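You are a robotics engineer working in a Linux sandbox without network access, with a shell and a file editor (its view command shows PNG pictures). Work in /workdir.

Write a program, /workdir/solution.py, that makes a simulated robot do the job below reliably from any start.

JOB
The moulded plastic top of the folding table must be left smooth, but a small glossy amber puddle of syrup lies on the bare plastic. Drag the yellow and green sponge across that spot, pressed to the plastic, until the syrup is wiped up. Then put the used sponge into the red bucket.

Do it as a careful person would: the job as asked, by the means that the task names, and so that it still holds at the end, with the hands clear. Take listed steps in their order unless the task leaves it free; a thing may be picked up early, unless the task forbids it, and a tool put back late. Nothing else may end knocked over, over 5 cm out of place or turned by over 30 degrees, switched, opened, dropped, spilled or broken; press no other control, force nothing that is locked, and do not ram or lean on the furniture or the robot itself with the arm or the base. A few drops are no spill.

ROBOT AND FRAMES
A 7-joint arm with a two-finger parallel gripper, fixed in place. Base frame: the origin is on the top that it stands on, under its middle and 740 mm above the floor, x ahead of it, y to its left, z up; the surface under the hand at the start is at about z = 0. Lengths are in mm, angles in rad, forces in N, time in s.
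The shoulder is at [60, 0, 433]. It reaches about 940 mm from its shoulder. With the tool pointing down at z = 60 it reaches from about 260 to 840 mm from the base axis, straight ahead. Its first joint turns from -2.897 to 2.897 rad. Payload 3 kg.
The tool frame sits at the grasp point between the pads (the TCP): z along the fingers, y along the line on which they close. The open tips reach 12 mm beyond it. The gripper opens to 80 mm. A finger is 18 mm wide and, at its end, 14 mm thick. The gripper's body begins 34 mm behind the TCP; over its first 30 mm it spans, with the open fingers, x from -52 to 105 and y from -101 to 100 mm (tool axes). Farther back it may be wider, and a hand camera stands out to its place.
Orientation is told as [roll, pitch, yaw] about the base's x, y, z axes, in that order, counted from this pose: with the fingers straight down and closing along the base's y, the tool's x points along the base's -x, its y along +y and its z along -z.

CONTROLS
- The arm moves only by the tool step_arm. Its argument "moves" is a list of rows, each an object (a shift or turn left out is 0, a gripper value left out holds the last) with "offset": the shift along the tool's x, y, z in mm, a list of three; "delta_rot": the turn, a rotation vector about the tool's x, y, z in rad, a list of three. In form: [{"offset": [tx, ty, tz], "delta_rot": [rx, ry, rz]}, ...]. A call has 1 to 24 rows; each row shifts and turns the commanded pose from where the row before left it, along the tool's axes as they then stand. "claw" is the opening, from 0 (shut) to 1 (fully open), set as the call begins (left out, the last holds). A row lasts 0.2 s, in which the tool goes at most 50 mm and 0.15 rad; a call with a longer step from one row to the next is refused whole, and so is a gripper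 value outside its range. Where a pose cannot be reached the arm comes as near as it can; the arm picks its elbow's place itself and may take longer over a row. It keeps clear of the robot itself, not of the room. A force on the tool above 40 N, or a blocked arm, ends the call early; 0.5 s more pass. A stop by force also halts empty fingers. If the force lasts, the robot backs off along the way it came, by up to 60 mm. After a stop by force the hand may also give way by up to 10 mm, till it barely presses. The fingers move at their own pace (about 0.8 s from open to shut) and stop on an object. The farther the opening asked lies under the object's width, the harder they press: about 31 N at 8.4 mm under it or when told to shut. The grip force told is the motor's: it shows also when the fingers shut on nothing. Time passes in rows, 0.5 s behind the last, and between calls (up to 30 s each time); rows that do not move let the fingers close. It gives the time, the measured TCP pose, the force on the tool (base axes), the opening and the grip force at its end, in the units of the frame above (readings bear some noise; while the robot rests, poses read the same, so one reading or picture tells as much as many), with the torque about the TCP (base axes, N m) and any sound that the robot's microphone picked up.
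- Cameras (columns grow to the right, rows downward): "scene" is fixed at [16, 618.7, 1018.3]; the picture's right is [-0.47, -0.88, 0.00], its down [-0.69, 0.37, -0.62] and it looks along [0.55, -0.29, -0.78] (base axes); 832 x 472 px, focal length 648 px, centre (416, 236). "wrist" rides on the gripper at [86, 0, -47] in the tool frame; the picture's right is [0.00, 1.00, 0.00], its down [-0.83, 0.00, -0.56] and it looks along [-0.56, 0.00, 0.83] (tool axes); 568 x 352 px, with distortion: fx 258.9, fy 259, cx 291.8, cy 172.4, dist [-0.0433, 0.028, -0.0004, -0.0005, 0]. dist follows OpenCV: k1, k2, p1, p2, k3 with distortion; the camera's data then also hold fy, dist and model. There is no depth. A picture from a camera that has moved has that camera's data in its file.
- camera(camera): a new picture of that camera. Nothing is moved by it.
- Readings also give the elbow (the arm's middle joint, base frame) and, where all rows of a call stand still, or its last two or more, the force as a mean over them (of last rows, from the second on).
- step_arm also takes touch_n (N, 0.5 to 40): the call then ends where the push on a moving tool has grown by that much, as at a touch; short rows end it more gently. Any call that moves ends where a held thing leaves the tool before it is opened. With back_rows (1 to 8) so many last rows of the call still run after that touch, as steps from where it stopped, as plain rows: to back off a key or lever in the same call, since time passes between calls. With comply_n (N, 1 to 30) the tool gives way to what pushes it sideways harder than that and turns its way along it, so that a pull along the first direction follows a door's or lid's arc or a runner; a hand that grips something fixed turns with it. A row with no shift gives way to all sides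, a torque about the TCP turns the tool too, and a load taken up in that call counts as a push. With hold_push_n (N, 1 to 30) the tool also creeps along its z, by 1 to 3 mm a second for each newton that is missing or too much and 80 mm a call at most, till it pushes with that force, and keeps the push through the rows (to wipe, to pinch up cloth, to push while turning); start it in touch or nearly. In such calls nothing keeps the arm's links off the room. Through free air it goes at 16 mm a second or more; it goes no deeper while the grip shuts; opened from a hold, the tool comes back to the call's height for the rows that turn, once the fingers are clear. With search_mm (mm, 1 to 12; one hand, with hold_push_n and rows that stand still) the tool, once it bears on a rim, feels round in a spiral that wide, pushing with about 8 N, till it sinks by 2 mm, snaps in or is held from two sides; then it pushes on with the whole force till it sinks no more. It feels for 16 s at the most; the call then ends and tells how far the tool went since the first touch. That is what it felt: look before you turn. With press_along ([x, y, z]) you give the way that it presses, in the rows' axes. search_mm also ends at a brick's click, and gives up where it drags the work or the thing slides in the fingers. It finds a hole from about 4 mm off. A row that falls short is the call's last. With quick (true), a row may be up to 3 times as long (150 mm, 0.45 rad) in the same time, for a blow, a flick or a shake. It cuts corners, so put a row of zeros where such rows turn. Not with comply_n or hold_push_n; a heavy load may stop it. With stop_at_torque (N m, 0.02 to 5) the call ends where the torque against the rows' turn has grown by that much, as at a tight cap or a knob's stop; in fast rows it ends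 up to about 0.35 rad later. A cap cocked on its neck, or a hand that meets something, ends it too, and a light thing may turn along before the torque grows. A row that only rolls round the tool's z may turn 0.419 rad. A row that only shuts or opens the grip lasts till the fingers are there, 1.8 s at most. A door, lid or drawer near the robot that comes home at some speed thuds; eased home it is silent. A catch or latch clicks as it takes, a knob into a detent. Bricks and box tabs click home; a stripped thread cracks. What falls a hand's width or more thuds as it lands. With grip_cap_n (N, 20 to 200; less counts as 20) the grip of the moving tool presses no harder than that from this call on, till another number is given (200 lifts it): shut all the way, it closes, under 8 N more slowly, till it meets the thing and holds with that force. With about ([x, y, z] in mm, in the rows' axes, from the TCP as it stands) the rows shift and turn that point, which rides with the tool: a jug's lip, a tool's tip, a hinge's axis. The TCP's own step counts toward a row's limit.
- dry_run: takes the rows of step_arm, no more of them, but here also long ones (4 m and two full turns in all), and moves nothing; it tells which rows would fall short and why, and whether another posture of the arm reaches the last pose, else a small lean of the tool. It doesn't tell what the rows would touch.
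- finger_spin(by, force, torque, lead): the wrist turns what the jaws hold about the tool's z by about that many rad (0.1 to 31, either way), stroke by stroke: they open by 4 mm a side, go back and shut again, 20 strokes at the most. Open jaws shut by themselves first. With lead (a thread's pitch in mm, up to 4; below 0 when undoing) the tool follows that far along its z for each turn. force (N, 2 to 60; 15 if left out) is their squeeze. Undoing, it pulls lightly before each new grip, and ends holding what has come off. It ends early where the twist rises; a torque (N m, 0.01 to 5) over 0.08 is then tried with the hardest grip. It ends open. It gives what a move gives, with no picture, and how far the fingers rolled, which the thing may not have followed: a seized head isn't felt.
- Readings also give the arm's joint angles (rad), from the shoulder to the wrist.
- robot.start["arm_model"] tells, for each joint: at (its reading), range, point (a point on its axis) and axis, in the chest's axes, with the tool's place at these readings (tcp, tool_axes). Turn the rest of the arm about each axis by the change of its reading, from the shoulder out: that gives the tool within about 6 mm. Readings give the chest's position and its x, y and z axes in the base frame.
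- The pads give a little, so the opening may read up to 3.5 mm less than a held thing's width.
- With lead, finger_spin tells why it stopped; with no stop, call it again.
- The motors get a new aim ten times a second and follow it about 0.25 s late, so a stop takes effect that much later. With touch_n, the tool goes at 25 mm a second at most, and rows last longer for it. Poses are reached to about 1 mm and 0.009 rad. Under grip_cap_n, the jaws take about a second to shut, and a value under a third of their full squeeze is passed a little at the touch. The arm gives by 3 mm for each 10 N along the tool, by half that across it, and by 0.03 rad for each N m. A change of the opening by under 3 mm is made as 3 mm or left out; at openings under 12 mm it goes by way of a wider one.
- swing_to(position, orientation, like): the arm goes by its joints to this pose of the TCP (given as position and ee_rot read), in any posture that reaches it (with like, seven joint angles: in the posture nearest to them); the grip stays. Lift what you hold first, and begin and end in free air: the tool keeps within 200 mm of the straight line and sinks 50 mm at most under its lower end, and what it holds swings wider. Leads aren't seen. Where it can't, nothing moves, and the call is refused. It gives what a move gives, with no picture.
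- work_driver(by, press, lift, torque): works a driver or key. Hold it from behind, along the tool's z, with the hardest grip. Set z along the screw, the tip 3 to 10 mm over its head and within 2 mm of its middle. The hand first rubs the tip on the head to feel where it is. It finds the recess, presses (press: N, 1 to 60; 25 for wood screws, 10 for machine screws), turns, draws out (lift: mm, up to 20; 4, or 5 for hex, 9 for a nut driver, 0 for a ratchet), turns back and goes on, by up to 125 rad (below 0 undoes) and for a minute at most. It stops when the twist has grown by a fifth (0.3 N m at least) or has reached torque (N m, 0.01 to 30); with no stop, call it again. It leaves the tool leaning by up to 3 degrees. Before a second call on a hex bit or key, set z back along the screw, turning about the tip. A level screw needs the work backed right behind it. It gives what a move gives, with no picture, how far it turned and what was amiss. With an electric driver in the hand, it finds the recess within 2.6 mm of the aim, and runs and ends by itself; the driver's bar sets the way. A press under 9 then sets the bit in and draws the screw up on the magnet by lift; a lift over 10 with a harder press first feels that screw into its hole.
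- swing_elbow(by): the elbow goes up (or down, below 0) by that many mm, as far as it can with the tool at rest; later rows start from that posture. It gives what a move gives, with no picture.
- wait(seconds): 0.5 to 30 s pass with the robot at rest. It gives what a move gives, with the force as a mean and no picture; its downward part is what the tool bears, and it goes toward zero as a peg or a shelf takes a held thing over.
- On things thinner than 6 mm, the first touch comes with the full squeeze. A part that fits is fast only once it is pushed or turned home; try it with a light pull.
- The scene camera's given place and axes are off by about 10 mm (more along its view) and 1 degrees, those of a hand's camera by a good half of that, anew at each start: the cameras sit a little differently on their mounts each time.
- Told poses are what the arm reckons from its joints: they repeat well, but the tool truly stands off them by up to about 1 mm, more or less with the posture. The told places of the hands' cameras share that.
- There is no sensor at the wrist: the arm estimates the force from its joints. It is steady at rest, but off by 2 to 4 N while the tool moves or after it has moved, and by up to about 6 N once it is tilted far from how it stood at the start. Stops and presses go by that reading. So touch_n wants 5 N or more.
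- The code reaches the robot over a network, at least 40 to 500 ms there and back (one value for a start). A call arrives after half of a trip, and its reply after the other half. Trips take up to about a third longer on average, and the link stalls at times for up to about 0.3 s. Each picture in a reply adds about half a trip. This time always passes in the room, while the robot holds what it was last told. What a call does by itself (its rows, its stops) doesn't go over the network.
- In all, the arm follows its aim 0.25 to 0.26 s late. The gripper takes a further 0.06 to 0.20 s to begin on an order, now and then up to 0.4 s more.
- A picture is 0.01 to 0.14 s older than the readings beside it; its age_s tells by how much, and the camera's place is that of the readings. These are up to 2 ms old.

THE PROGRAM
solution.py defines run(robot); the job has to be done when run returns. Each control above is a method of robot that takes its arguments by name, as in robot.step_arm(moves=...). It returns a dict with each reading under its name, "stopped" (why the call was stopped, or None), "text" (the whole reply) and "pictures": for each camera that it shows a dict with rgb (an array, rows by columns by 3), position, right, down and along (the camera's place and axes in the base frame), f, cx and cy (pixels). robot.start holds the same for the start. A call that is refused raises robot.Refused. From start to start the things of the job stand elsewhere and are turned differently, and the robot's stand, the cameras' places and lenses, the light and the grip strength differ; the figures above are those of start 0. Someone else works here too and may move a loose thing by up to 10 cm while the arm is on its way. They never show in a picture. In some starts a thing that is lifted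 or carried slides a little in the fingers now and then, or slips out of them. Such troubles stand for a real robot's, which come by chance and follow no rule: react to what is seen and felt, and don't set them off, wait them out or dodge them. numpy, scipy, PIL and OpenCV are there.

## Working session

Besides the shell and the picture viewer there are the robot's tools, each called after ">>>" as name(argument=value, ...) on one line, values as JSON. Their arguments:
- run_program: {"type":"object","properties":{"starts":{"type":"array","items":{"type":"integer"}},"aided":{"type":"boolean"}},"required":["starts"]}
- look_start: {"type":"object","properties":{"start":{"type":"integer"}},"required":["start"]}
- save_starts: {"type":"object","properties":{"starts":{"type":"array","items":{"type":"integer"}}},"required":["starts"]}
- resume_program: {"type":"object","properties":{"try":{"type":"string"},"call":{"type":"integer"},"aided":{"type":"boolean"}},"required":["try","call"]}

Start 0 reads:
time_s: 0.0
position: [475.6, 2.2, 513.4]
ee_rot: [0.002, 0.0, 0.0]
ft_force: [0.0, 0.0, 0.0]
torque: [0.0, 0.0, 0.0]
finger_gap: 79.9
gripper_force: 0.0
joint angles: [0.021, -0.452, -0.014, 2.318, -0.005, 1.276, 0.01]
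elbow: [-4.0, -2.0, 753.0]
chest position: [-0.1, 0.1, 432.9]
chest axes: [[1.0, 0.0, 0.0], [0.0, 1.0, 0.0], [0.0, 0.0, 1.0]]
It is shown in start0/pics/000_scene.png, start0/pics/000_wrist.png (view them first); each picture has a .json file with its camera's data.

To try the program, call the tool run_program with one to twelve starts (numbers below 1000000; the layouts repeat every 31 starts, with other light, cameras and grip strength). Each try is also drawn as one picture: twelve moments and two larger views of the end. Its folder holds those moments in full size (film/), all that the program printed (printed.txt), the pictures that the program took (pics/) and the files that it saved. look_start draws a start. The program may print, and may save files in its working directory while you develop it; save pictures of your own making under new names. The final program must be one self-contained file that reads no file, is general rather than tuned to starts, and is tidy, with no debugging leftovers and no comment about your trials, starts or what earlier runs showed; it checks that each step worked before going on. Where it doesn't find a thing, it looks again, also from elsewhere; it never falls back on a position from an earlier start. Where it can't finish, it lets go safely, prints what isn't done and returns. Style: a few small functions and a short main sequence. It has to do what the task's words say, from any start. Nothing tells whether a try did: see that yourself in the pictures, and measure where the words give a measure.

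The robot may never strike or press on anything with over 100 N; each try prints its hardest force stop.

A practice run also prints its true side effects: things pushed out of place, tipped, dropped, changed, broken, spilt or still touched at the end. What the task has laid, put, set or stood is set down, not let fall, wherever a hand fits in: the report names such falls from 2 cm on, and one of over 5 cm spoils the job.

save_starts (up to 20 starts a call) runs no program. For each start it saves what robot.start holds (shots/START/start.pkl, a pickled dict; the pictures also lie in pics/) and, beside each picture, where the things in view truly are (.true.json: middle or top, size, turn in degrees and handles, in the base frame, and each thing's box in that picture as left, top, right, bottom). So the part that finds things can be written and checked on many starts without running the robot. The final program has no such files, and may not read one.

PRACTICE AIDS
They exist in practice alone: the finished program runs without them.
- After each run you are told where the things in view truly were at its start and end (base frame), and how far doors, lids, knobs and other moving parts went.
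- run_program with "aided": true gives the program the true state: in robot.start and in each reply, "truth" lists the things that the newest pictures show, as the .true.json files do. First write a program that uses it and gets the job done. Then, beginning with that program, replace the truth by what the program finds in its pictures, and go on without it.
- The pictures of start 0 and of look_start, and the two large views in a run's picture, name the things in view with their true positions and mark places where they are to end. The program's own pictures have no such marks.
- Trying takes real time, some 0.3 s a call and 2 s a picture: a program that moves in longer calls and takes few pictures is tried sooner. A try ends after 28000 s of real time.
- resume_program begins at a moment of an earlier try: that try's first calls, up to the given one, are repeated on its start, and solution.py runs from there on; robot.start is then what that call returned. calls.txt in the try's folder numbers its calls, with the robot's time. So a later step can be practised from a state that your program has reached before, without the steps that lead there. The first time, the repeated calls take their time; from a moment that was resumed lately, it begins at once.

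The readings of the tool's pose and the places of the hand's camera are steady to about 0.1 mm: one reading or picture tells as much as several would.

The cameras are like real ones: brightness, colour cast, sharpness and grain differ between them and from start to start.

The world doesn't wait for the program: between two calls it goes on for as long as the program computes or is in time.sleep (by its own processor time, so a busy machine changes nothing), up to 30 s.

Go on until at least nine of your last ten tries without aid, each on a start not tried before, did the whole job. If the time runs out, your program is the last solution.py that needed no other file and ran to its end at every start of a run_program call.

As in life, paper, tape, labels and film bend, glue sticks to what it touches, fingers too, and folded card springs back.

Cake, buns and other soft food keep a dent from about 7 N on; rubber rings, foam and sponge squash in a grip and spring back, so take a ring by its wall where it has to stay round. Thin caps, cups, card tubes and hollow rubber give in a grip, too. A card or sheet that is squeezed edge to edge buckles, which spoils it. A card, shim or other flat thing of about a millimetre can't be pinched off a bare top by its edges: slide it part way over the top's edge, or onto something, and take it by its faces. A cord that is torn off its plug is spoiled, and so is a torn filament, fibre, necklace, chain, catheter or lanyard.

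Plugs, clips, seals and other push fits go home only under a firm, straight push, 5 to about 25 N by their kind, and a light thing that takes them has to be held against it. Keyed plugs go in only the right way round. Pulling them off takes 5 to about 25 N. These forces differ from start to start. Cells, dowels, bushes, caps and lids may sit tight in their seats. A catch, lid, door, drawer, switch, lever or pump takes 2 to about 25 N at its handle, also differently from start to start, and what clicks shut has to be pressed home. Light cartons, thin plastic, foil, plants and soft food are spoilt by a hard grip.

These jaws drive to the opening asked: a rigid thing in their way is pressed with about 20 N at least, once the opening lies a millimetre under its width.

View /workdir/start0/pics/000_scene.png

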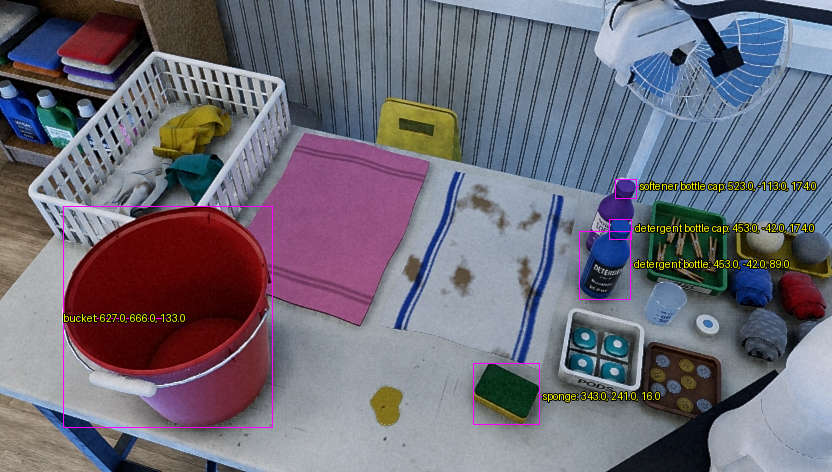

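View /workdir/start0/pics/000_wrist.png

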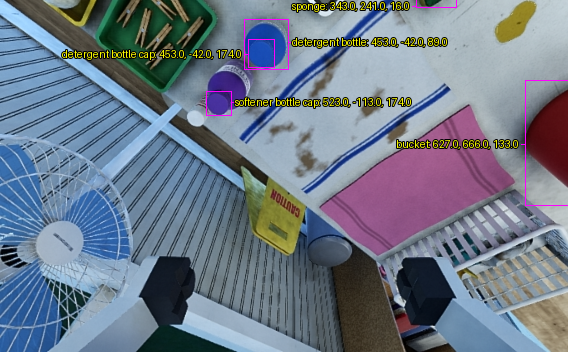

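```bash
cd /workdir; ls -laR . | head -50; cat start0/pics/*.json; nproc; free -g; python3 -c "import cv2, scipy, numpy; print(cv2.__version__, scipy.__version__, numpy.__version__)"; pip list 2>/dev/null | head -60
```

```text
.:
total 16
drwxr-xr-x  4 agent agent 4096 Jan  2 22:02 .
drwxr-xr-x 22 root  root  4096 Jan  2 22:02 ..
drwxr-xr-x  2 agent agent 4096 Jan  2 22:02 pics
drwxr-xr-x  3 agent agent 4096 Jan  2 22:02 start0

./pics:
total 8
drwxr-xr-x 2 agent agent 4096 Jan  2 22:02 .
drwxr-xr-x 4 agent agent 4096 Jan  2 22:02 ..

./start0:
total 12
drwxr-xr-x 3 agent agent 4096 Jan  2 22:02 .
drwxr-xr-x 4 agent agent 4096 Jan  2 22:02 ..
drwxr-xr-x 2 agent agent 4096 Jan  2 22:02 pics

./start0/pics:
total 1072
drwxr-xr-x 2 agent agent   4096 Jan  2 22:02 .
drwxr-xr-x 3 agent agent   4096 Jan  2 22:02 ..
-rw-r--r-- 1 agent agent    196 Jan  1  1970 000_scene.json
-rw-r--r-- 1 agent agent 717182 Jan  1  1970 000_scene.png
-rw-r--r-- 1 agent agent    270 Jan  1  1970 000_wrist.json
-rw-r--r-- 1 agent agent 359428 Jan  1  1970 000_wrist.png
{"position": [16.0, 618.7, 1018.3], "right": [-0.4735, -0.8808, 0.0], "down": [-0.6906, 0.3713, -0.6206], "along": [0.5467, -0.2939, -0.7841], "f": 648.4, "cx": 416.0, "cy": 236.0, "age_s": 0.039}{"position": [388.7, 2.3, 561.4], "right": [0.0021, 1.0, 0.0001], "down": [0.8257, -0.0018, 0.5641], "along": [0.5641, -0.0011, -0.8257], "f": 258.9, "cx": 291.8, "cy": 172.4, "fy": 259.0, "dist": [-0.0433, 0.028, -0.0004, -0.0005, 0], "model": "radial", "age_s": 0.036}2
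               total        used        free      shared  buff/cache   available
Mem:               3           0           3           0           0           3
Swap:              0           0           0
4.12.0 1.16.1 2.3.5
```

>>> save_starts(starts=[0,1,2,3,4,5,6,7,8,9,10,11,12,13,14,15,16,17,18,19])

```text
shots/0: start.pkl, pics/000_scene.true.json, pics/000_wrist.true.json
shots/1: start.pkl, pics/000_scene.true.json, pics/000_wrist.true.json
shots/2: start.pkl, pics/000_scene.true.json, pics/000_wrist.true.json
shots/3: start.pkl, pics/000_scene.true.json, pics/000_wrist.true.json
shots/4: start.pkl, pics/000_scene.true.json, pics/000_wrist.true.json
shots/5: start.pkl, pics/000_scene.true.json, pics/000_wrist.true.json
shots/6: start.pkl, pics/000_scene.true.json, pics/000_wrist.true.json
shots/7: start.pkl, pics/000_scene.true.json, pics/000_wrist.true.json
shots/8: start.pkl, pics/000_scene.true.json, pics/000_wrist.true.json
shots/9: start.pkl, pics/000_scene.true.json, pics/000_wrist.true.json
shots/10: start.pkl, pics/000_scene.true.json, pics/000_wrist.true.json
shots/11: start.pkl, pics/000_scene.true.json, pics/000_wrist.true.json
shots/12: start.pkl, pics/000_scene.true.json, pics/000_wrist.true.json
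shots/13: start.pkl, pics/000_scene.true.json, pics/000_wrist.true.json
shots/14: start.pkl, pics/000_scene.true.json, pics/000_wrist.true.json
shots/15: start.pkl, pics/000_scene.true.json, pics/000_wrist.true.json
shots/16: start.pkl, pics/000_scene.true.json, pics/000_wrist.true.json
shots/17: start.pkl, pics/000_scene.true.json, pics/000_wrist.true.json
shots/18: start.pkl, pics/000_scene.true.json, pics/000_wrist.true.json
shots/19: start.pkl, pics/000_scene.true.json, pics/000_wrist.true.json
```

```bash
cd /workdir; ls -R shots/0; cat shots/0/pics/*.true.json; python3 -c "
import pickle
d=pickle.load(open('shots/0/start.pkl','rb'))
for k,v in d.items():
    if k=='pictures':
        for c,p in v.items(): print(c,{a:(b.shape if hasattr(b,'shape') and a=='rgb' else b) for a,b in p.items()})
    else: print(k,repr(v))
"
python3 - <<'E'
import pickle, numpy as np
from PIL import Image, ImageDraw
for g in range(0,20,6):
    W=Image.new('RGB',(832*2,472*3))
    for i,s in enumerate(range(g,min(g+6,20))):
        d=pickle.load(open(f'/workdir/shots/{s}/start.pkl','rb'))
        im=Image.fromarray(d['pictures']['scene']['rgb']); ImageDraw.Draw(im).text((5,5),str(s),fill=(255,255,0))
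        W.paste(im,((i%2)*832,(i//2)*472))
    W.save(f'/tmp/m{g}.png')
E
```

```text
shots/0:
pics
start.pkl

shots/0/pics:
000_scene.json
000_scene.png
000_scene.true.json
000_wrist.json
000_wrist.png
000_wrist.true.json
{"time_s": 0.0, "things": [{"name": "sponge", "centre": [343.0, 241.0, 16.0], "corners": [[321.0, 192.0, 3.0], [397.0, 240.0, 3.0], [365.0, 290.0, 17.0], [289.0, 242.0, 29.0]], "top_z": 32.0, "box": [473, 363, 539, 424]}, {"name": "bucket", "centre": [627.0, 666.0, 133.0], "size": [280.0, 276.0, 265.0], "yaw": -131.0, "tilt": 0, "foot_top_z": [0.0, 265.0], "box": [63, 206, 272, 427]}, {"name": "detergent bottle cap", "centre": [453.0, -42.0, 174.0], "size": [34.0, 34.0, 16.0], "yaw": -135.0, "tilt": 0, "foot_top_z": [166.0, 182.0], "box": [609, 219, 631, 239]}, {"name": "softener bottle cap", "centre": [523.0, -113.0, 174.0], "size": [34.0, 34.0, 16.0], "yaw": -135.0, "tilt": 0, "foot_top_z": [166.0, 182.0], "box": [615, 179, 636, 198]}, {"name": "detergent bottle", "centre": [453.0, -42.0, 89.0], "size": [66.0, 66.0, 178.0], "yaw": -135.0, "tilt": 0, "foot_top_z": [0.0, 178.0], "box": [579, 231, 630, 299]}]}{"time_s": 0.0, "things": [{"name": "sponge", "centre": [343.0, 241.0, 16.0], "corners": [[321.0, 192.0, 3.0], [397.0, 240.0, 3.0], [365.0, 290.0, 17.0], [289.0, 242.0, 29.0]], "top_z": 32.0, "box": [416, -10, 456, 7]}, {"name": "bucket", "centre": [627.0, 666.0, 133.0], "size": [280.0, 276.0, 265.0], "yaw": -131.0, "tilt": 0, "foot_top_z": [0.0, 265.0], "box": [525, 80, 589, 205]}, {"name": "detergent bottle cap", "centre": [453.0, -42.0, 174.0], "size": [34.0, 34.0, 16.0], "yaw": -135.0, "tilt": 0, "foot_top_z": [166.0, 182.0], "box": [248, 39, 274, 67]}, {"name": "softener bottle cap", "centre": [523.0, -113.0, 174.0], "size": [34.0, 34.0, 16.0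], "yaw": -135.0, "tilt": 0, "foot_top_z": [166.0, 182.0], "box": [206, 91, 231, 115]}, {"name": "detergent bottle", "centre": [453.0, -42.0, 89.0], "size": [66.0, 66.0, 178.0], "yaw": -135.0, "tilt": 0, "foot_top_z": [0.0, 178.0], "box": [244, 19, 288, 69]}]}stopped None
text 'time_s: 0.0\nposition: [475.6, 2.2, 513.4]\nee_rot: [0.002, 0.0, 0.0]\nft_force: [0.0, 0.0, 0.0]\ntorque: [0.0, 0.0, 0.0]\nfinger_gap: 79.9\ngripper_force: 0.0\njoint angles: [0.021, -0.452, -0.014, 2.318, -0.005, 1.276, 0.01]\nelbow: [-4.0, -2.0, 753.0]\nchest position: [-0.1, 0.1, 432.9]\nchest axes: [[1.0, 0.0, 0.0], [0.0, 1.0, 0.0], [0.0, 0.0, 1.0]]'
time_s 0.0
position [475.6, 2.2, 513.4]
ee_rot [0.002, 0.0, 0.0]
ft_force [0.0, 0.0, 0.0]
torque [0.0, 0.0, 0.0]
finger_gap 79.9
gripper_force 0.0
joint angles [0.021, -0.452, -0.014, 2.318, -0.005, 1.276, 0.01]
elbow [-4.0, -2.0, 753.0]
chest position [-0.1, 0.1, 432.9]
chest axes [[1.0, 0.0, 0.0], [0.0, 1.0, 0.0], [0.0, 0.0, 1.0]]
scene {'position': array([  16. ,  618.7, 1018.3]), 'right': array([-0.4735, -0.8808,  0.    ]), 'down': array([-0.6906,  0.3713, -0.6206]), 'along': array([ 0.5467, -0.2939, -0.7841]), 'f': 648.4, 'cx': 416.0, 'cy': 236.0, 'age_s': 0.039, 'rgb': (472, 832, 3)}
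wrist {'position': array([388.7,   2.3, 561.4]), 'right': array([2.1e-03, 1.0e+00, 1.0e-04]), 'down': array([ 0.8257, -0.0018,  0.5641]), 'along': array([ 0.5641, -0.0011, -0.8257]), 'f': 258.9, 'cx': 291.8, 'cy': 172.4, 'fy': 259.0, 'dist': array([-0.0433,  0.028 , -0.0004, -0.0005,  0.    ]), 'model': 'radial', 'age_s': 0.036, 'rgb': (352, 568, 3)}
arm_model {'at': [0.02077, -0.45256, -0.01361, 2.3185, -0.00524, 1.27514, 0.01047], 'range': [[-2.86234, 2.86234], [-1.72788, 1.72788], [-2.86234, 2.86234], [0.10472, 3.03687], [-2.86234, 2.86234], [-0.57596, 3.12414], [-3.64774, 2.07694]], 'point': [[60.0, 0.0, 0.0], [60.0, 0.0, 0.0], [-78.2, -2.9, 284.2], [-4.0, -2.5, 320.3], [387.4, 1.1, 287.6], [387.4, 1.1, 287.6], [475.5, 2.1, 180.6]], 'axis': [[0.0, 0.0, 1.0], [-0.0208, 0.9998, 0.0], [-0.4373, -0.0091, 0.8993], [-0.0086, 0.9999, 0.006], [0.9567, 0.0099, -0.2908], [-0.0101, 1.0, 0.001], [0.0006, 0.001, -1.0]], 'slides': [False, False, False, False, False, False, False], 'tcp': [475.5, 2.2, 80.6], 'tool_axes': [[-1.0, 0.0004, -0.0006], [0.0004, 1.0, 0.001], [0.0006, 0.001, -1.0]]}
```

View /tmp/m0.png

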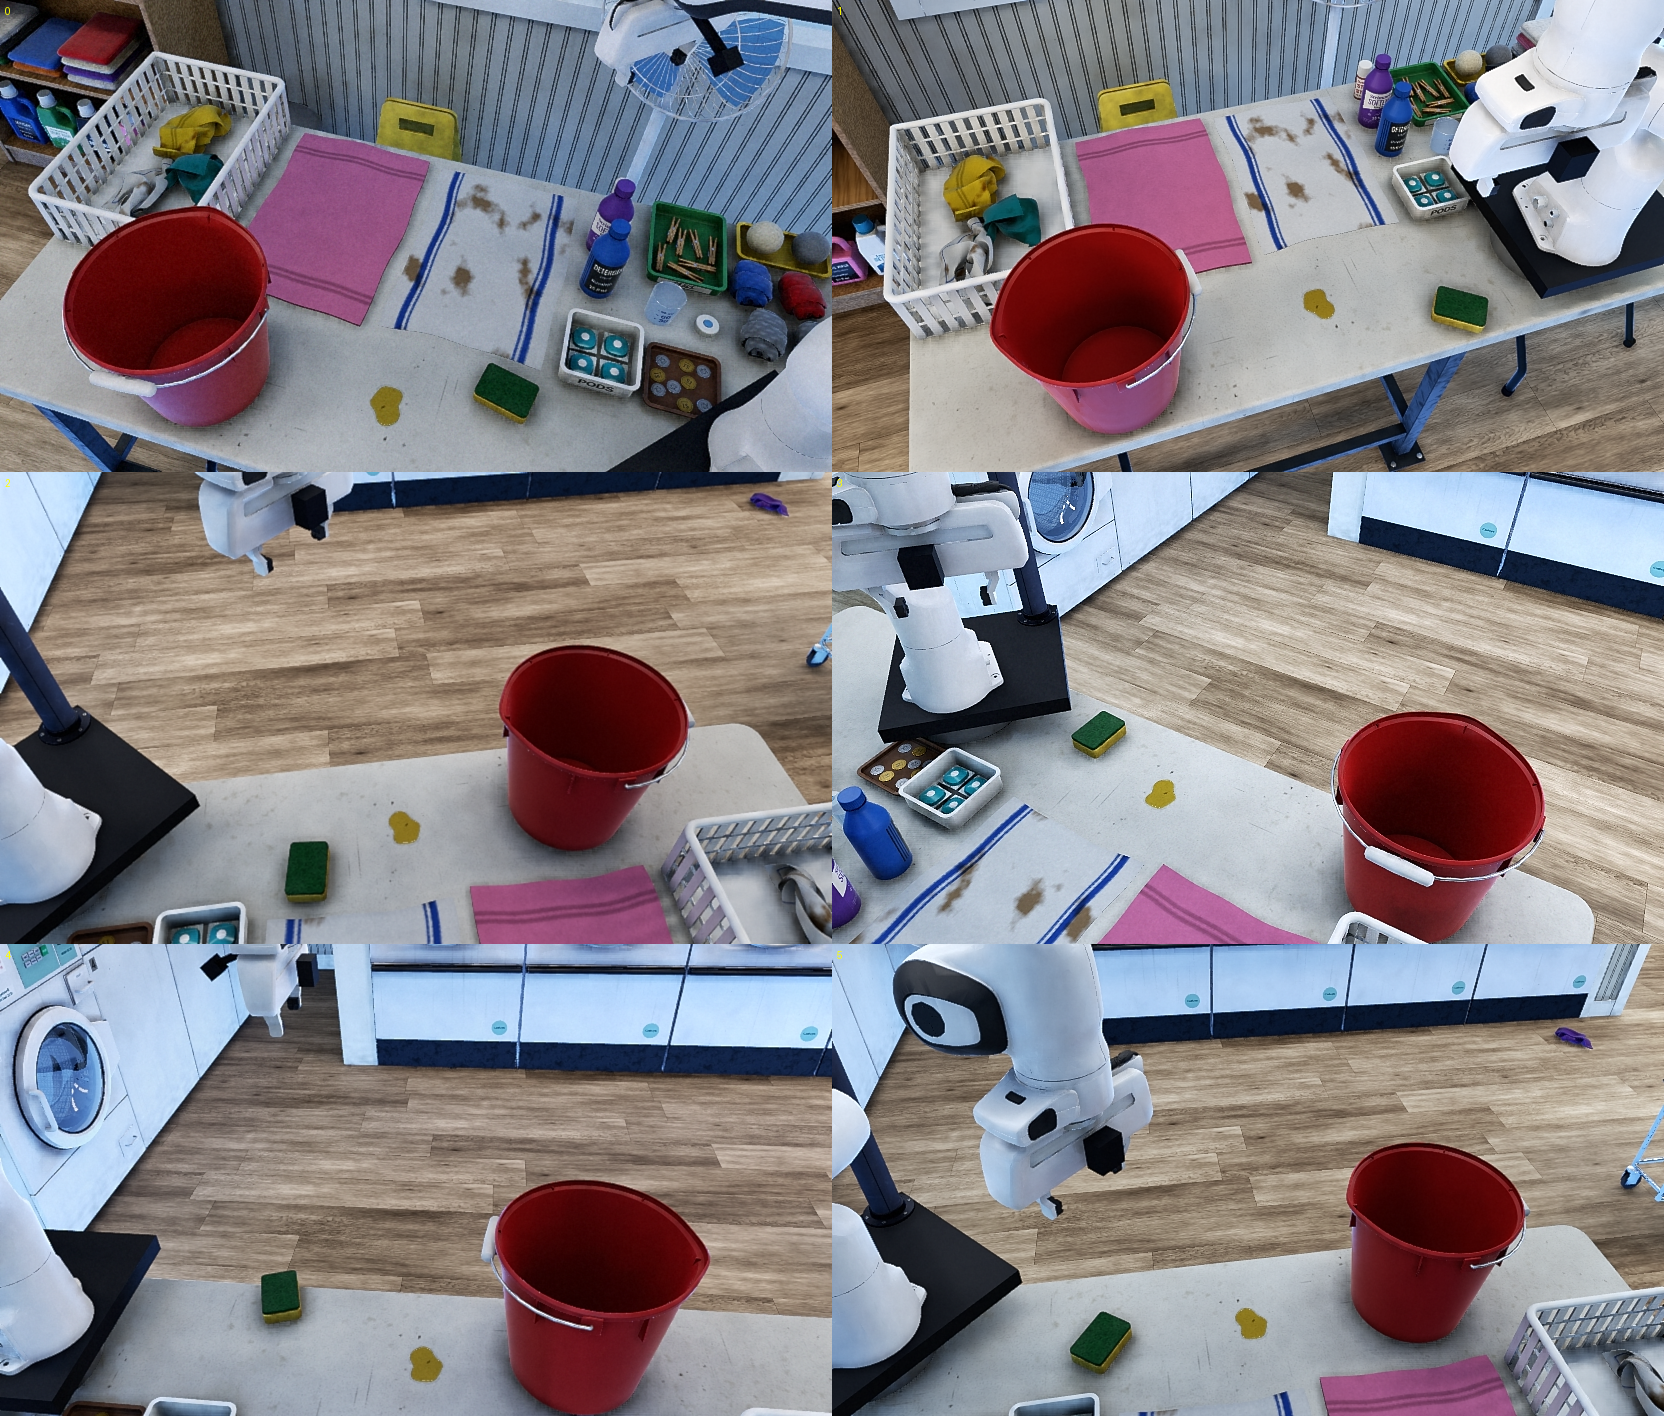

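View /tmp/m6.png

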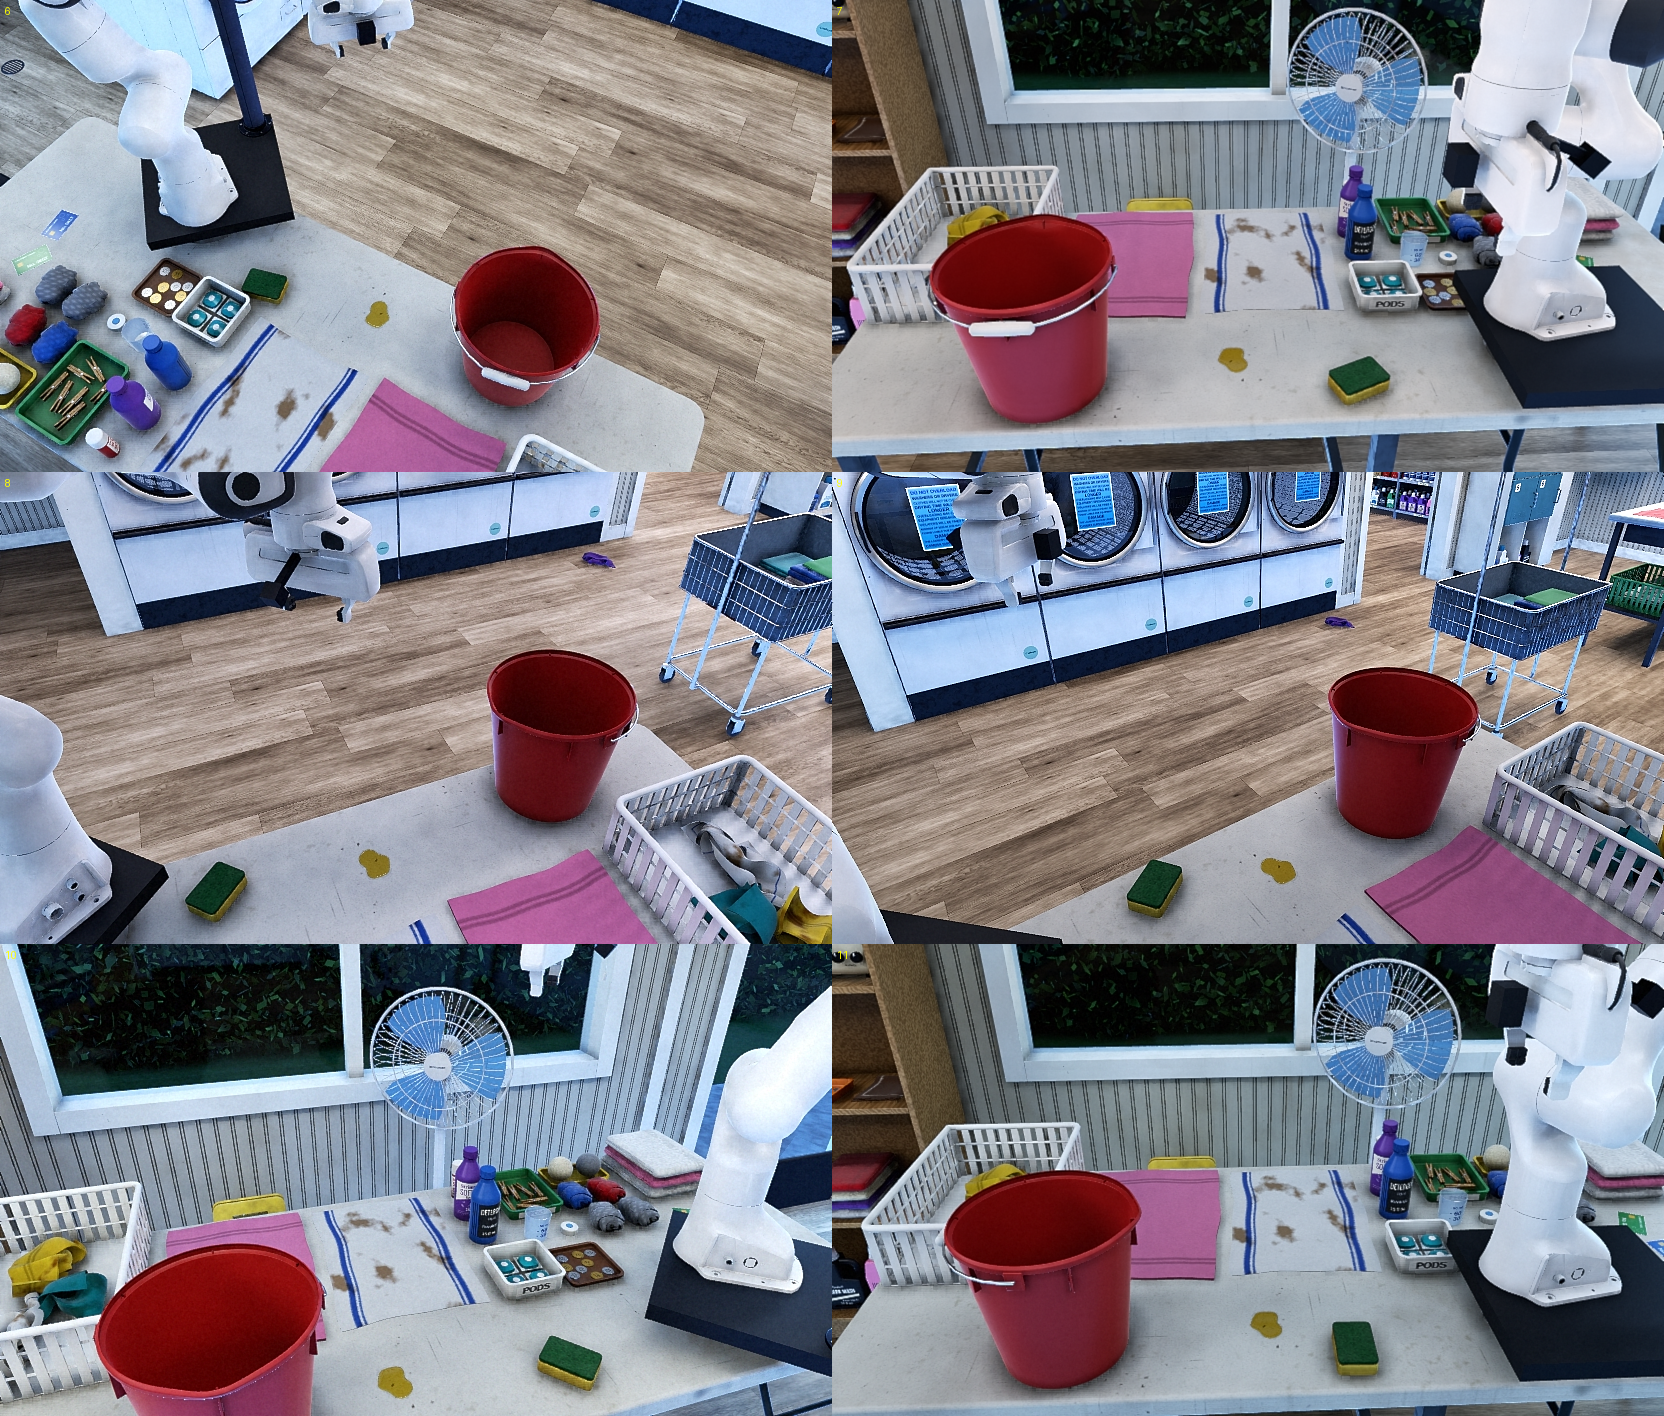

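View /tmp/m12.png

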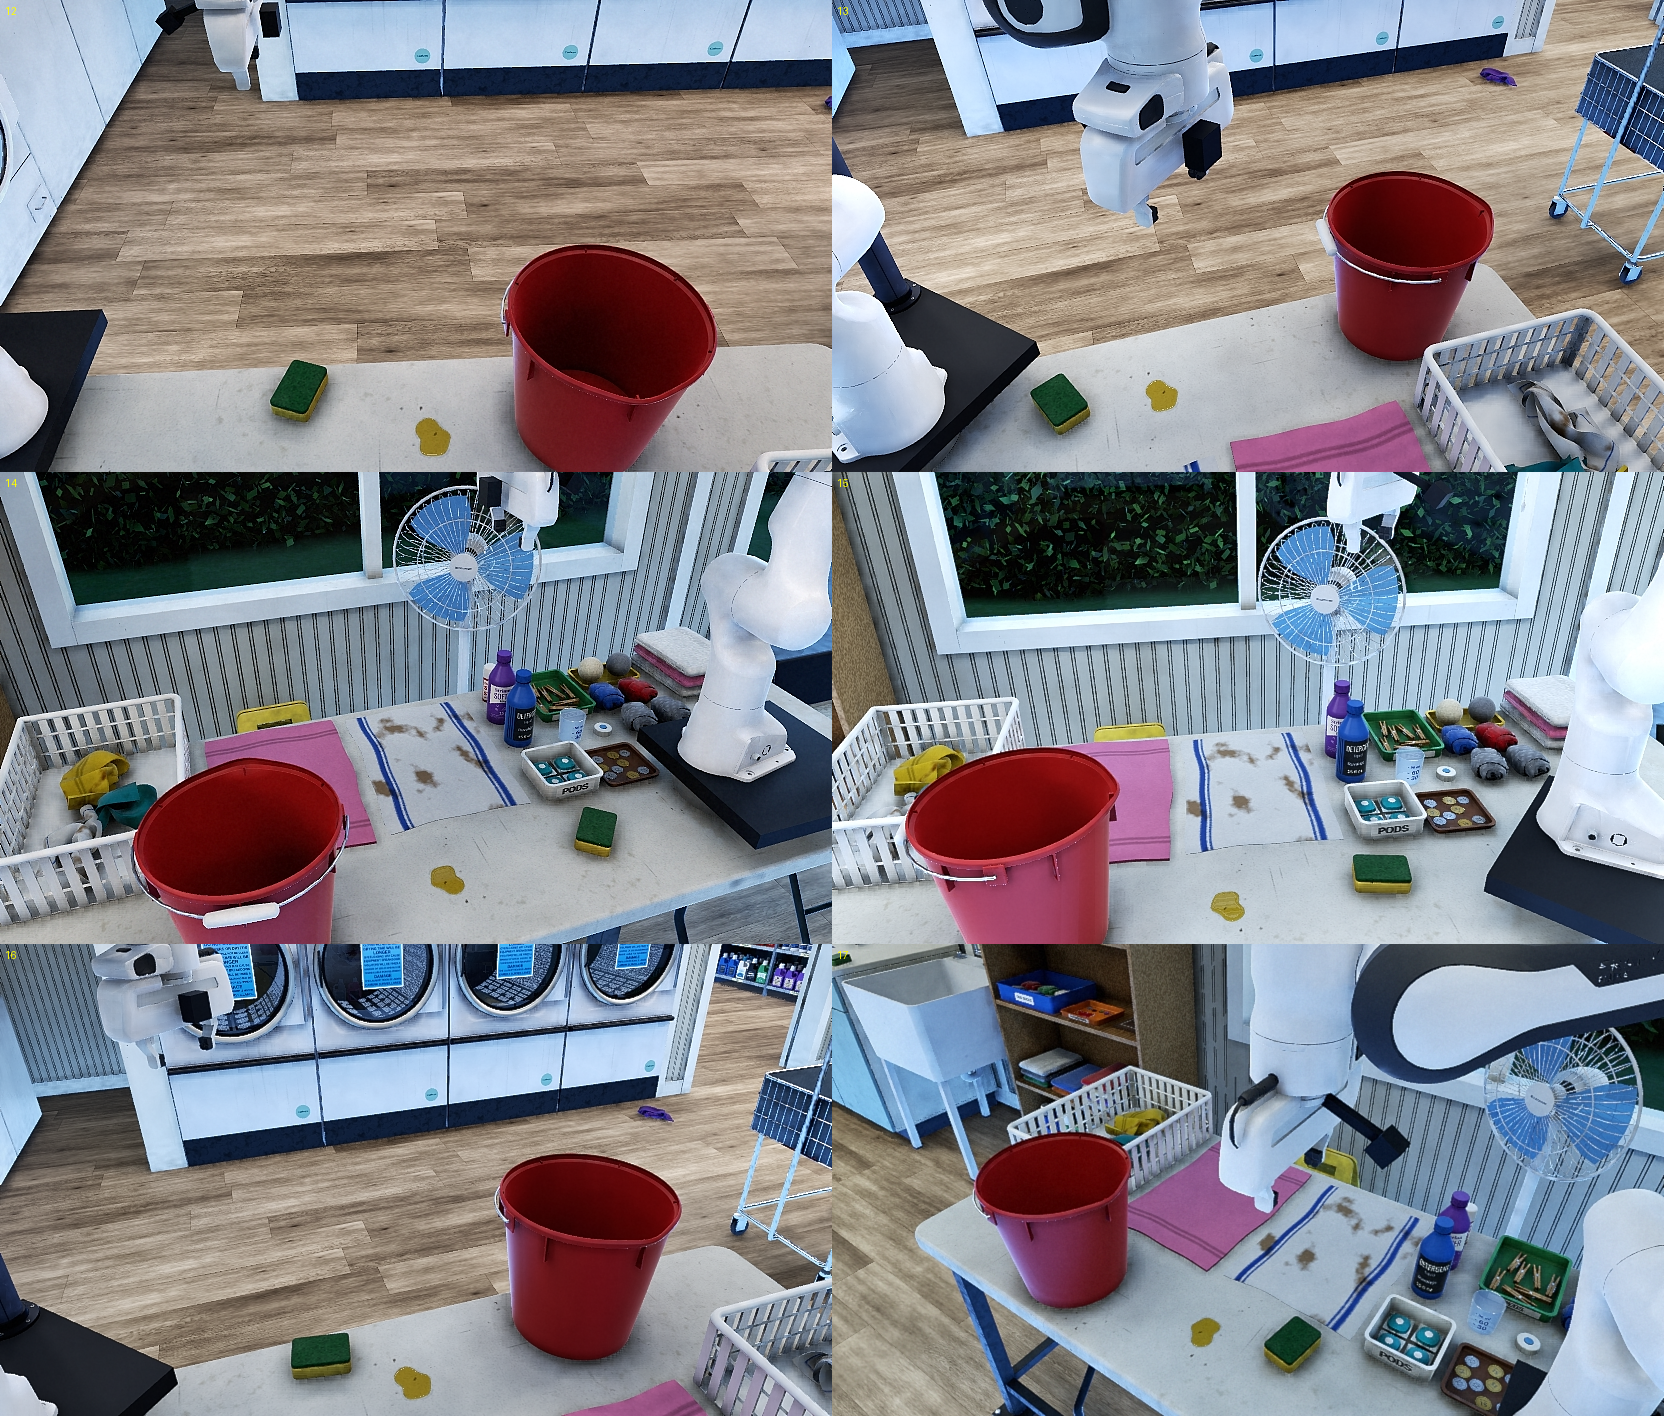

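>>> save_starts(starts=[20,21,22,23,24,25,26,27,28,29,30,31,32,33,34,35,36,37,38,39])

```text
shots/20: start.pkl, pics/000_scene.true.json, pics/000_wrist.true.json
shots/21: start.pkl, pics/000_scene.true.json, pics/000_wrist.true.json
shots/22: start.pkl, pics/000_scene.true.json, pics/000_wrist.true.json
shots/23: start.pkl, pics/000_scene.true.json, pics/000_wrist.true.json
shots/24: start.pkl, pics/000_scene.true.json, pics/000_wrist.true.json
shots/25: start.pkl, pics/000_scene.true.json, pics/000_wrist.true.json
shots/26: start.pkl, pics/000_scene.true.json, pics/000_wrist.true.json
shots/27: start.pkl, pics/000_scene.true.json, pics/000_wrist.true.json
shots/28: start.pkl, pics/000_scene.true.json, pics/000_wrist.true.json
shots/29: start.pkl, pics/000_scene.true.json, pics/000_wrist.true.json
shots/30: start.pkl, pics/000_scene.true.json, pics/000_wrist.true.json
shots/31: start.pkl, pics/000_scene.true.json, pics/000_wrist.true.json
shots/32: start.pkl, pics/000_scene.true.json, pics/000_wrist.true.json
shots/33: start.pkl, pics/000_scene.true.json, pics/000_wrist.true.json
shots/34: start.pkl, pics/000_scene.true.json, pics/000_wrist.true.json
shots/35: start.pkl, pics/000_scene.true.json, pics/000_wrist.true.json
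shots/36: start.pkl, pics/000_scene.true.json, pics/000_wrist.true.json
shots/37: start.pkl, pics/000_scene.true.json, pics/000_wrist.true.json
shots/38: start.pkl, pics/000_scene.true.json, pics/000_wrist.true.json
shots/39: start.pkl, pics/000_scene.true.json, pics/000_wrist.true.json
```

```bash
cd /workdir; python3 - <<'E'
import pickle, json, numpy as np
np.set_printoptions(suppress=True,linewidth=200)
for s in range(40):
    d=pickle.load(open(f'shots/{s}/start.pkl','rb'))
    T={}
    for c in ('wrist','scene'):
        for t in json.load(open(f'shots/{s}/pics/000_{c}.true.json'))['things']: T[t['name']]=t
    sp=T.get('sponge'); b=T.get('bucket')
    c=np.array(sp['corners'])
    e=c[1]-c[0]; e2=c[2]-c[1]
    print(s,'tcp',d['position'],d['ee_rot'],'| sp',sp['centre'],sp['top_z'],'r',int(np.hypot(*sp['centre'][:2])),int(np.hypot(*e[:2])),int(np.hypot(*e2[:2])),'| b',b['centre'],'r',int(np.hypot(*b['centre'][:2])),b['size'],b['foot_top_z'],b['yaw'],'cam',d['pictures']['scene']['position'], d['pictures']['scene']['f'],d['pictures']['scene']['rgb'].shape, d['pictures']['wrist']['rgb'].shape)
names=set()
for s in range(40):
    for c in ('wrist','scene'):
        for t in json.load(open(f'shots/{s}/pics/000_{c}.true.json'))['things']: names.add(t['name'])
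print(names)
E
```

```text
0 tcp [475.6, 2.2, 513.4] [0.002, 0.0, 0.0] | sp [343.0, 241.0, 16.0] 32.0 r 419 89 59 | b [627.0, 666.0, 133.0] r 914 [280.0, 276.0, 265.0] [0.0, 265.0] -131.0 cam [  16.   618.7 1018.3] 648.4 (472, 832, 3) (352, 568, 3)
1 tcp [214.5, -392.5, 544.9] [0.0, 0.0, 0.0] | sp [98.0, -254.0, 16.0] 32.0 r 272 89 60 | b [40.0, -892.0, 133.0] r 892 [280.0, 276.0, 265.0] [0.0, 265.0] -172.0 cam [ 596.  -827.8 1066. ] 648.4 (472, 832, 3) (352, 568, 3)
2 tcp [287.4, 390.5, 539.9] [-0.002, 0.0, 0.0] | sp [354.0, 255.0, 16.0] 32.0 r 436 59 89 | b [626.0, 647.0, 133.0] r 900 [280.0, 276.0, 265.0] [0.0, 265.0] 135.0 cam [789.2 -43.9 951.6] 611.0 (472, 832, 3) (352, 568, 3)
3 tcp [477.9, 131.2, 541.8] [0.0, 0.0, -0.002] | sp [175.0, 260.0, 16.0] 32.0 r 313 59 89 | b [659.0, 709.0, 133.0] r 967 [280.0, 276.0, 265.0] [0.0, 265.0] 43.0 cam [1172.2  278.7  926.3] 648.4 (472, 832, 3) (352, 568, 3)
4 tcp [436.0, 262.6, 509.2] [0.0, 0.0, 0.002] | sp [380.0, 164.0, 16.0] 32.0 r 413 89 60 | b [890.0, 82.0, 133.0] r 893 [280.0, 276.0, 265.0] [0.0, 265.0] -98.0 cam [ 724.6 -610.7  887.7] 648.4 (472, 832, 3) (352, 568, 3)
5 tcp [434.0, 164.0, 480.6] [0.0, 0.0, -0.002] | sp [316.0, 231.0, 16.0] 32.0 r 391 59 89 | b [697.0, 647.0, 133.0] r 951 [280.0, 276.0, 265.0] [0.0, 265.0] 135.0 cam [ 868.8 -156.1  927.8] 636.4 (472, 832, 3) (352, 568, 3)
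6 tcp [102.1, 422.5, 519.1] [-0.002, 0.0, 0.004] | sp [284.0, 112.0, 16.0] 32.0 r 305 60 88 | b [622.0, 609.0, 133.0] r 870 [280.0, 276.0, 265.0] [0.0, 265.0] 54.0 cam [1117.4  216.4 1371.8] 648.4 (472, 832, 3) (352, 568, 3)
7 tcp [339.8, 346.1, 494.0] [0.0, 0.0, 0.0] | sp [379.0, 84.0, 16.0] 32.0 r 388 60 89 | b [936.0, 40.0, 133.0] r 936 [280.0, 276.0, 265.0] [0.0, 265.0] 179.0 cam [639.1 926.3 831.3] 648.4 (472, 832, 3) (352, 568, 3)
8 tcp [399.4, -332.5, 510.3] [0.0, 0.0, 0.0] | sp [181.0, -192.0, 16.0] 32.0 r 263 60 89 | b [677.0, -675.0, 133.0] r 956 [280.0, 276.0, 265.0] [0.0, 265.0] 51.0 cam [-272.6 -771.4  952.6] 594.1 (472, 832, 3) (352, 568, 3)
9 tcp [44.4, 479.0, 527.6] [0.0, 0.0, 0.0] | sp [217.0, 401.0, 16.0] 32.0 r 455 60 89 | b [626.0, 718.0, 133.0] r 952 [280.0, 276.0, 265.0] [0.0, 265.0] 135.0 cam [ 502.7 -252.1  775.7] 550.7 (472, 832, 3) (352, 568, 3)
10 tcp [436.4, 54.7, 583.2] [-0.002, 0.004, -0.002] | sp [243.0, 328.0, 16.0] 32.0 r 408 90 60 | b [648.0, 699.0, 133.0] r 953 [280.0, 276.0, 265.0] [0.0, 265.0] 45.0 cam [ 151.4 1114.9  787.1] 589.5 (472, 832, 3) (352, 568, 3)
11 tcp [259.8, 281.5, 570.4] [0.0, 0.0, 0.0] | sp [360.0, 82.0, 16.0] 32.0 r 369 60 90 | b [844.0, 31.0, 133.0] r 844 [280.0, 276.0, 265.0] [0.0, 265.0] 86.0 cam [555.2 873.1 775.2] 648.4 (472, 832, 3) (352, 568, 3)
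12 tcp [451.8, 291.6, 507.8] [0.0, 0.0, 0.0] | sp [484.0, 92.0, 16.0] 32.0 r 492 59 89 | b [941.0, 17.0, 133.0] r 941 [280.0, 276.0, 265.0] [0.0, 265.0] 179.0 cam [ 649.1 -588.9  917.6] 648.4 (472, 832, 3) (352, 568, 3)
13 tcp [505.9, 191.7, 557.8] [0.0, 0.0, 0.0] | sp [215.0, 177.0, 16.0] 32.0 r 278 89 60 | b [651.0, 648.0, 133.0] r 918 [280.0, 276.0, 265.0] [0.0, 265.0] -51.0 cam [ 846.1 -238.1  935. ] 633.6 (472, 832, 3) (352, 568, 3)
14 tcp [506.9, -77.4, 572.9] [0.0, -0.002, 0.0] | sp [344.0, 41.0, 16.0] 32.0 r 346 59 89 | b [973.0, 85.0, 133.0] r 976 [280.0, 276.0, 265.0] [0.0, 265.0] 173.0 cam [953.4 799.7 868.5] 648.4 (472, 832, 3) (352, 568, 3)
15 tcp [397.1, 190.9, 581.9] [0.0, 0.002, 0.0] | sp [317.0, 218.0, 16.0] 32.0 r 384 89 59 | b [697.0, 647.0, 133.0] r 951 [280.0, 276.0, 265.0] [0.0, 265.0] 135.0 cam [ -36.  1043.9  782.5] 648.4 (472, 832, 3) (352, 568, 3)
16 tcp [74.1, 411.5, 504.3] [0.0, 0.0, 0.0] | sp [269.0, 396.0, 16.0] 32.0 r 478 89 60 | b [610.0, 682.0, 133.0] r 914 [280.0, 276.0, 265.0] [0.0, 265.0] -131.0 cam [ 751.4 -181.5  754. ] 601.7 (472, 832, 3) (352, 568, 3)
17 tcp [411.9, 181.3, 536.1] [0.0, 0.0, 0.0] | sp [491.0, -10.0, 16.0] 32.0 r 491 60 89 | b [969.0, 77.0, 133.0] r 972 [280.0, 276.0, 265.0] [0.0, 265.0] 89.0 cam [188.8 589.2 854.2] 568.7 (472, 832, 3) (352, 568, 3)
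18 tcp [307.9, 400.0, 581.5] [0.002, -0.002, 0.0] | sp [310.0, 424.0, 16.0] 32.0 r 525 89 60 | b [626.0, 718.0, 133.0] r 952 [280.0, 276.0, 265.0] [0.0, 265.0] 135.0 cam [-308.1  636.3  744.3] 509.4 (472, 832, 3) (352, 568, 3)
19 tcp [476.9, 90.1, 581.9] [0.0, 0.0, 0.0] | sp [393.0, 15.0, 16.0] 32.0 r 393 89 60 | b [979.0, -14.0, 133.0] r 979 [280.0, 276.0, 265.0] [0.0, 265.0] -4.0 cam [798.7 688.5 926.5] 648.4 (472, 832, 3) (352, 568, 3)
20 tcp [383.4, 123.3, 477.1] [0.0, 0.0, 0.0] | sp [248.0, 353.0, 16.0] 32.0 r 431 89 60 | b [674.0, 668.0, 133.0] r 948 [280.0, 276.0, 265.0] [0.0, 265.0] -134.0 cam [-131.   757.2  913.9] 567.5 (472, 832, 3) (352, 568, 3)
21 tcp [400.7, 273.8, 515.0] [0.0, 0.0, 0.0] | sp [420.0, -52.0, 16.0] 32.0 r 423 89 60 | b [934.0, 41.0, 133.0] r 934 [280.0, 276.0, 265.0] [0.0, 265.0] -81.0 cam [ 544.5 -621.6  923.9] 593.8 (472, 832, 3) (352, 568, 3)
22 tcp [356.3, 202.5, 582.7] [0.0, 0.0, 0.0] | sp [279.0, 0.0, 16.0] 32.0 r 279 90 59 | b [971.0, 1.0, 133.0] r 971 [280.0, 276.0, 265.0] [0.0, 265.0] -177.0 cam [297.6 843.9 831.3] 621.0 (472, 832, 3) (352, 568, 3)
23 tcp [205.4, 425.3, 531.4] [0.0, 0.0, 0.0] | sp [246.0, 344.0, 16.0] 32.0 r 422 60 89 | b [653.0, 682.0, 133.0] r 944 [280.0, 276.0, 265.0] [0.0, 265.0] -45.0 cam [-236.2  667.7  900.7] 547.2 (472, 832, 3) (352, 568, 3)
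24 tcp [94.5, 424.8, 495.6] [-0.003, 0.002, 0.0] | sp [284.0, 322.0, 16.0] 32.0 r 429 59 89 | b [697.0, 647.0, 133.0] r 951 [280.0, 276.0, 265.0] [0.0, 265.0] 135.0 cam [ 715.3 -292.   766.8] 594.3 (472, 832, 3) (352, 568, 3)
25 tcp [280.9, -424.1, 512.4] [0.0, 0.0, 0.0] | sp [380.0, -157.0, 16.0] 32.0 r 411 59 89 | b [718.0, -626.0, 133.0] r 952 [280.0, 276.0, 265.0] [0.0, 265.0] 45.0 cam [776.9 345.2 774.9] 515.3 (472, 832, 3) (352, 568, 3)
26 tcp [66.8, 498.4, 524.2] [0.0, -0.002, 0.0] | sp [260.0, 320.0, 16.0] 32.0 r 412 60 89 | b [626.0, 647.0, 133.0] r 900 [280.0, 276.0, 265.0] [0.0, 265.0] 135.0 cam [ 724.5 -114.1  907.5] 645.8 (472, 832, 3) (352, 568, 3)
27 tcp [397.8, 190.9, 545.8] [0.0, 0.002, 0.002] | sp [272.0, -21.0, 16.0] 32.0 r 272 60 88 | b [945.0, 26.0, 133.0] r 945 [280.0, 276.0, 265.0] [0.0, 265.0] -179.0 cam [ 867.2 -627.5  970.4] 645.5 (472, 832, 3) (352, 568, 3)
28 tcp [381.2, 195.0, 538.4] [0.0, 0.0, 0.0] | sp [392.0, 330.0, 16.0] 32.0 r 512 90 60 | b [697.0, 647.0, 133.0] r 951 [280.0, 276.0, 265.0] [0.0, 265.0] 135.0 cam [116.4 899.3 950.1] 648.4 (472, 832, 3) (352, 568, 3)
29 tcp [412.1, -33.6, 534.8] [0.0, 0.0, 0.004] | sp [369.0, 15.0, 16.0] 32.0 r 369 89 60 | b [958.0, 59.0, 133.0] r 959 [280.0, 276.0, 265.0] [0.0, 265.0] 89.0 cam [ 80.8 558.1 913.4] 523.9 (472, 832, 3) (352, 568, 3)
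30 tcp [548.2, 38.2, 498.0] [0.0, 0.0, 0.001] | sp [327.0, 213.0, 16.0] 32.0 r 390 89 60 | b [503.0, 559.0, 133.0] r 751 [280.0, 276.0, 265.0] [0.0, 265.0] -140.0 cam [-288.8  759.2 1123.6] 648.4 (472, 832, 3) (352, 568, 3)
31 tcp [36.8, 454.2, 585.3] [0.0, 0.0, 0.0] | sp [343.0, 241.0, 16.0] 32.0 r 419 89 59 | b [626.0, 666.0, 133.0] r 914 [280.0, 276.0, 265.0] [0.0, 265.0] -131.0 cam [ 360.9 -126.9  999.9] 436.9 (472, 832, 3) (352, 568, 3)
32 tcp [-99.4, -361.8, 486.1] [0.0, 0.0, 0.0] | sp [98.0, -254.0, 16.0] 32.0 r 272 89 60 | b [40.0, -892.0, 133.0] r 892 [280.0, 276.0, 265.0] [0.0, 265.0] -172.0 cam [ 774.5 -164.3  846.6] 515.2 (472, 832, 3) (352, 568, 3)
33 tcp [391.2, 337.2, 527.0] [0.0, 0.0, 0.002] | sp [354.0, 255.0, 16.0] 32.0 r 436 59 89 | b [626.0, 647.0, 133.0] r 900 [280.0, 276.0, 265.0] [0.0, 265.0] 135.0 cam [ -87.9  636.5 1007.8] 648.4 (472, 832, 3) (352, 568, 3)
34 tcp [283.6, 330.5, 483.3] [0.0, 0.002, -0.002] | sp [175.0, 260.0, 16.0] 32.0 r 313 59 89 | b [659.0, 709.0, 133.0] r 967 [280.0, 276.0, 265.0] [0.0, 265.0] 43.0 cam [ -89.8 1036.   919.9] 648.4 (472, 832, 3) (352, 568, 3)
35 tcp [356.3, 314.2, 560.4] [0.0, 0.0, 0.002] | sp [380.0, 164.0, 16.0] 32.0 r 413 89 60 | b [890.0, 82.0, 133.0] r 893 [280.0, 276.0, 265.0] [0.0, 265.0] -98.0 cam [252.1 867.1 749.7] 545.7 (472, 832, 3) (352, 568, 3)
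36 tcp [436.3, 260.8, 541.9] [0.0, 0.0, 0.002] | sp [316.0, 231.0, 16.0] 32.0 r 391 59 89 | b [697.0, 647.0, 133.0] r 951 [280.0, 276.0, 265.0] [0.0, 265.0] 135.0 cam [-122.7  928.3  817.1] 648.4 (472, 832, 3) (352, 568, 3)
37 tcp [294.8, 277.2, 562.0] [0.0, 0.0, 0.0] | sp [284.0, 112.0, 16.0] 32.0 r 305 60 88 | b [622.0, 609.0, 133.0] r 870 [280.0, 276.0, 265.0] [0.0, 265.0] 54.0 cam [  -2.7  878.8 1023.3] 648.4 (472, 832, 3) (352, 568, 3)
38 tcp [280.3, 300.8, 568.6] [0.0, 0.0, 0.0] | sp [379.0, 84.0, 16.0] 32.0 r 388 60 89 | b [936.0, 40.0, 133.0] r 936 [280.0, 276.0, 265.0] [0.0, 265.0] 180.0 cam [ 554.3 -606.   939.8] 621.3 (472, 832, 3) (352, 568, 3)
39 tcp [311.4, -353.6, 500.1] [0.0, 0.0, 0.0] | sp [181.0, -192.0, 16.0] 32.0 r 263 60 89 | b [677.0, -675.0, 133.0] r 956 [280.0, 276.0, 265.0] [0.0, 265.0] 51.0 cam [ -123.2 -1071.5   835.8] 648.4 (472, 832, 3) (352, 568, 3)
{'softener bottle cap', 'sponge', 'detergent bottle', 'bucket', 'detergent bottle cap'}
```

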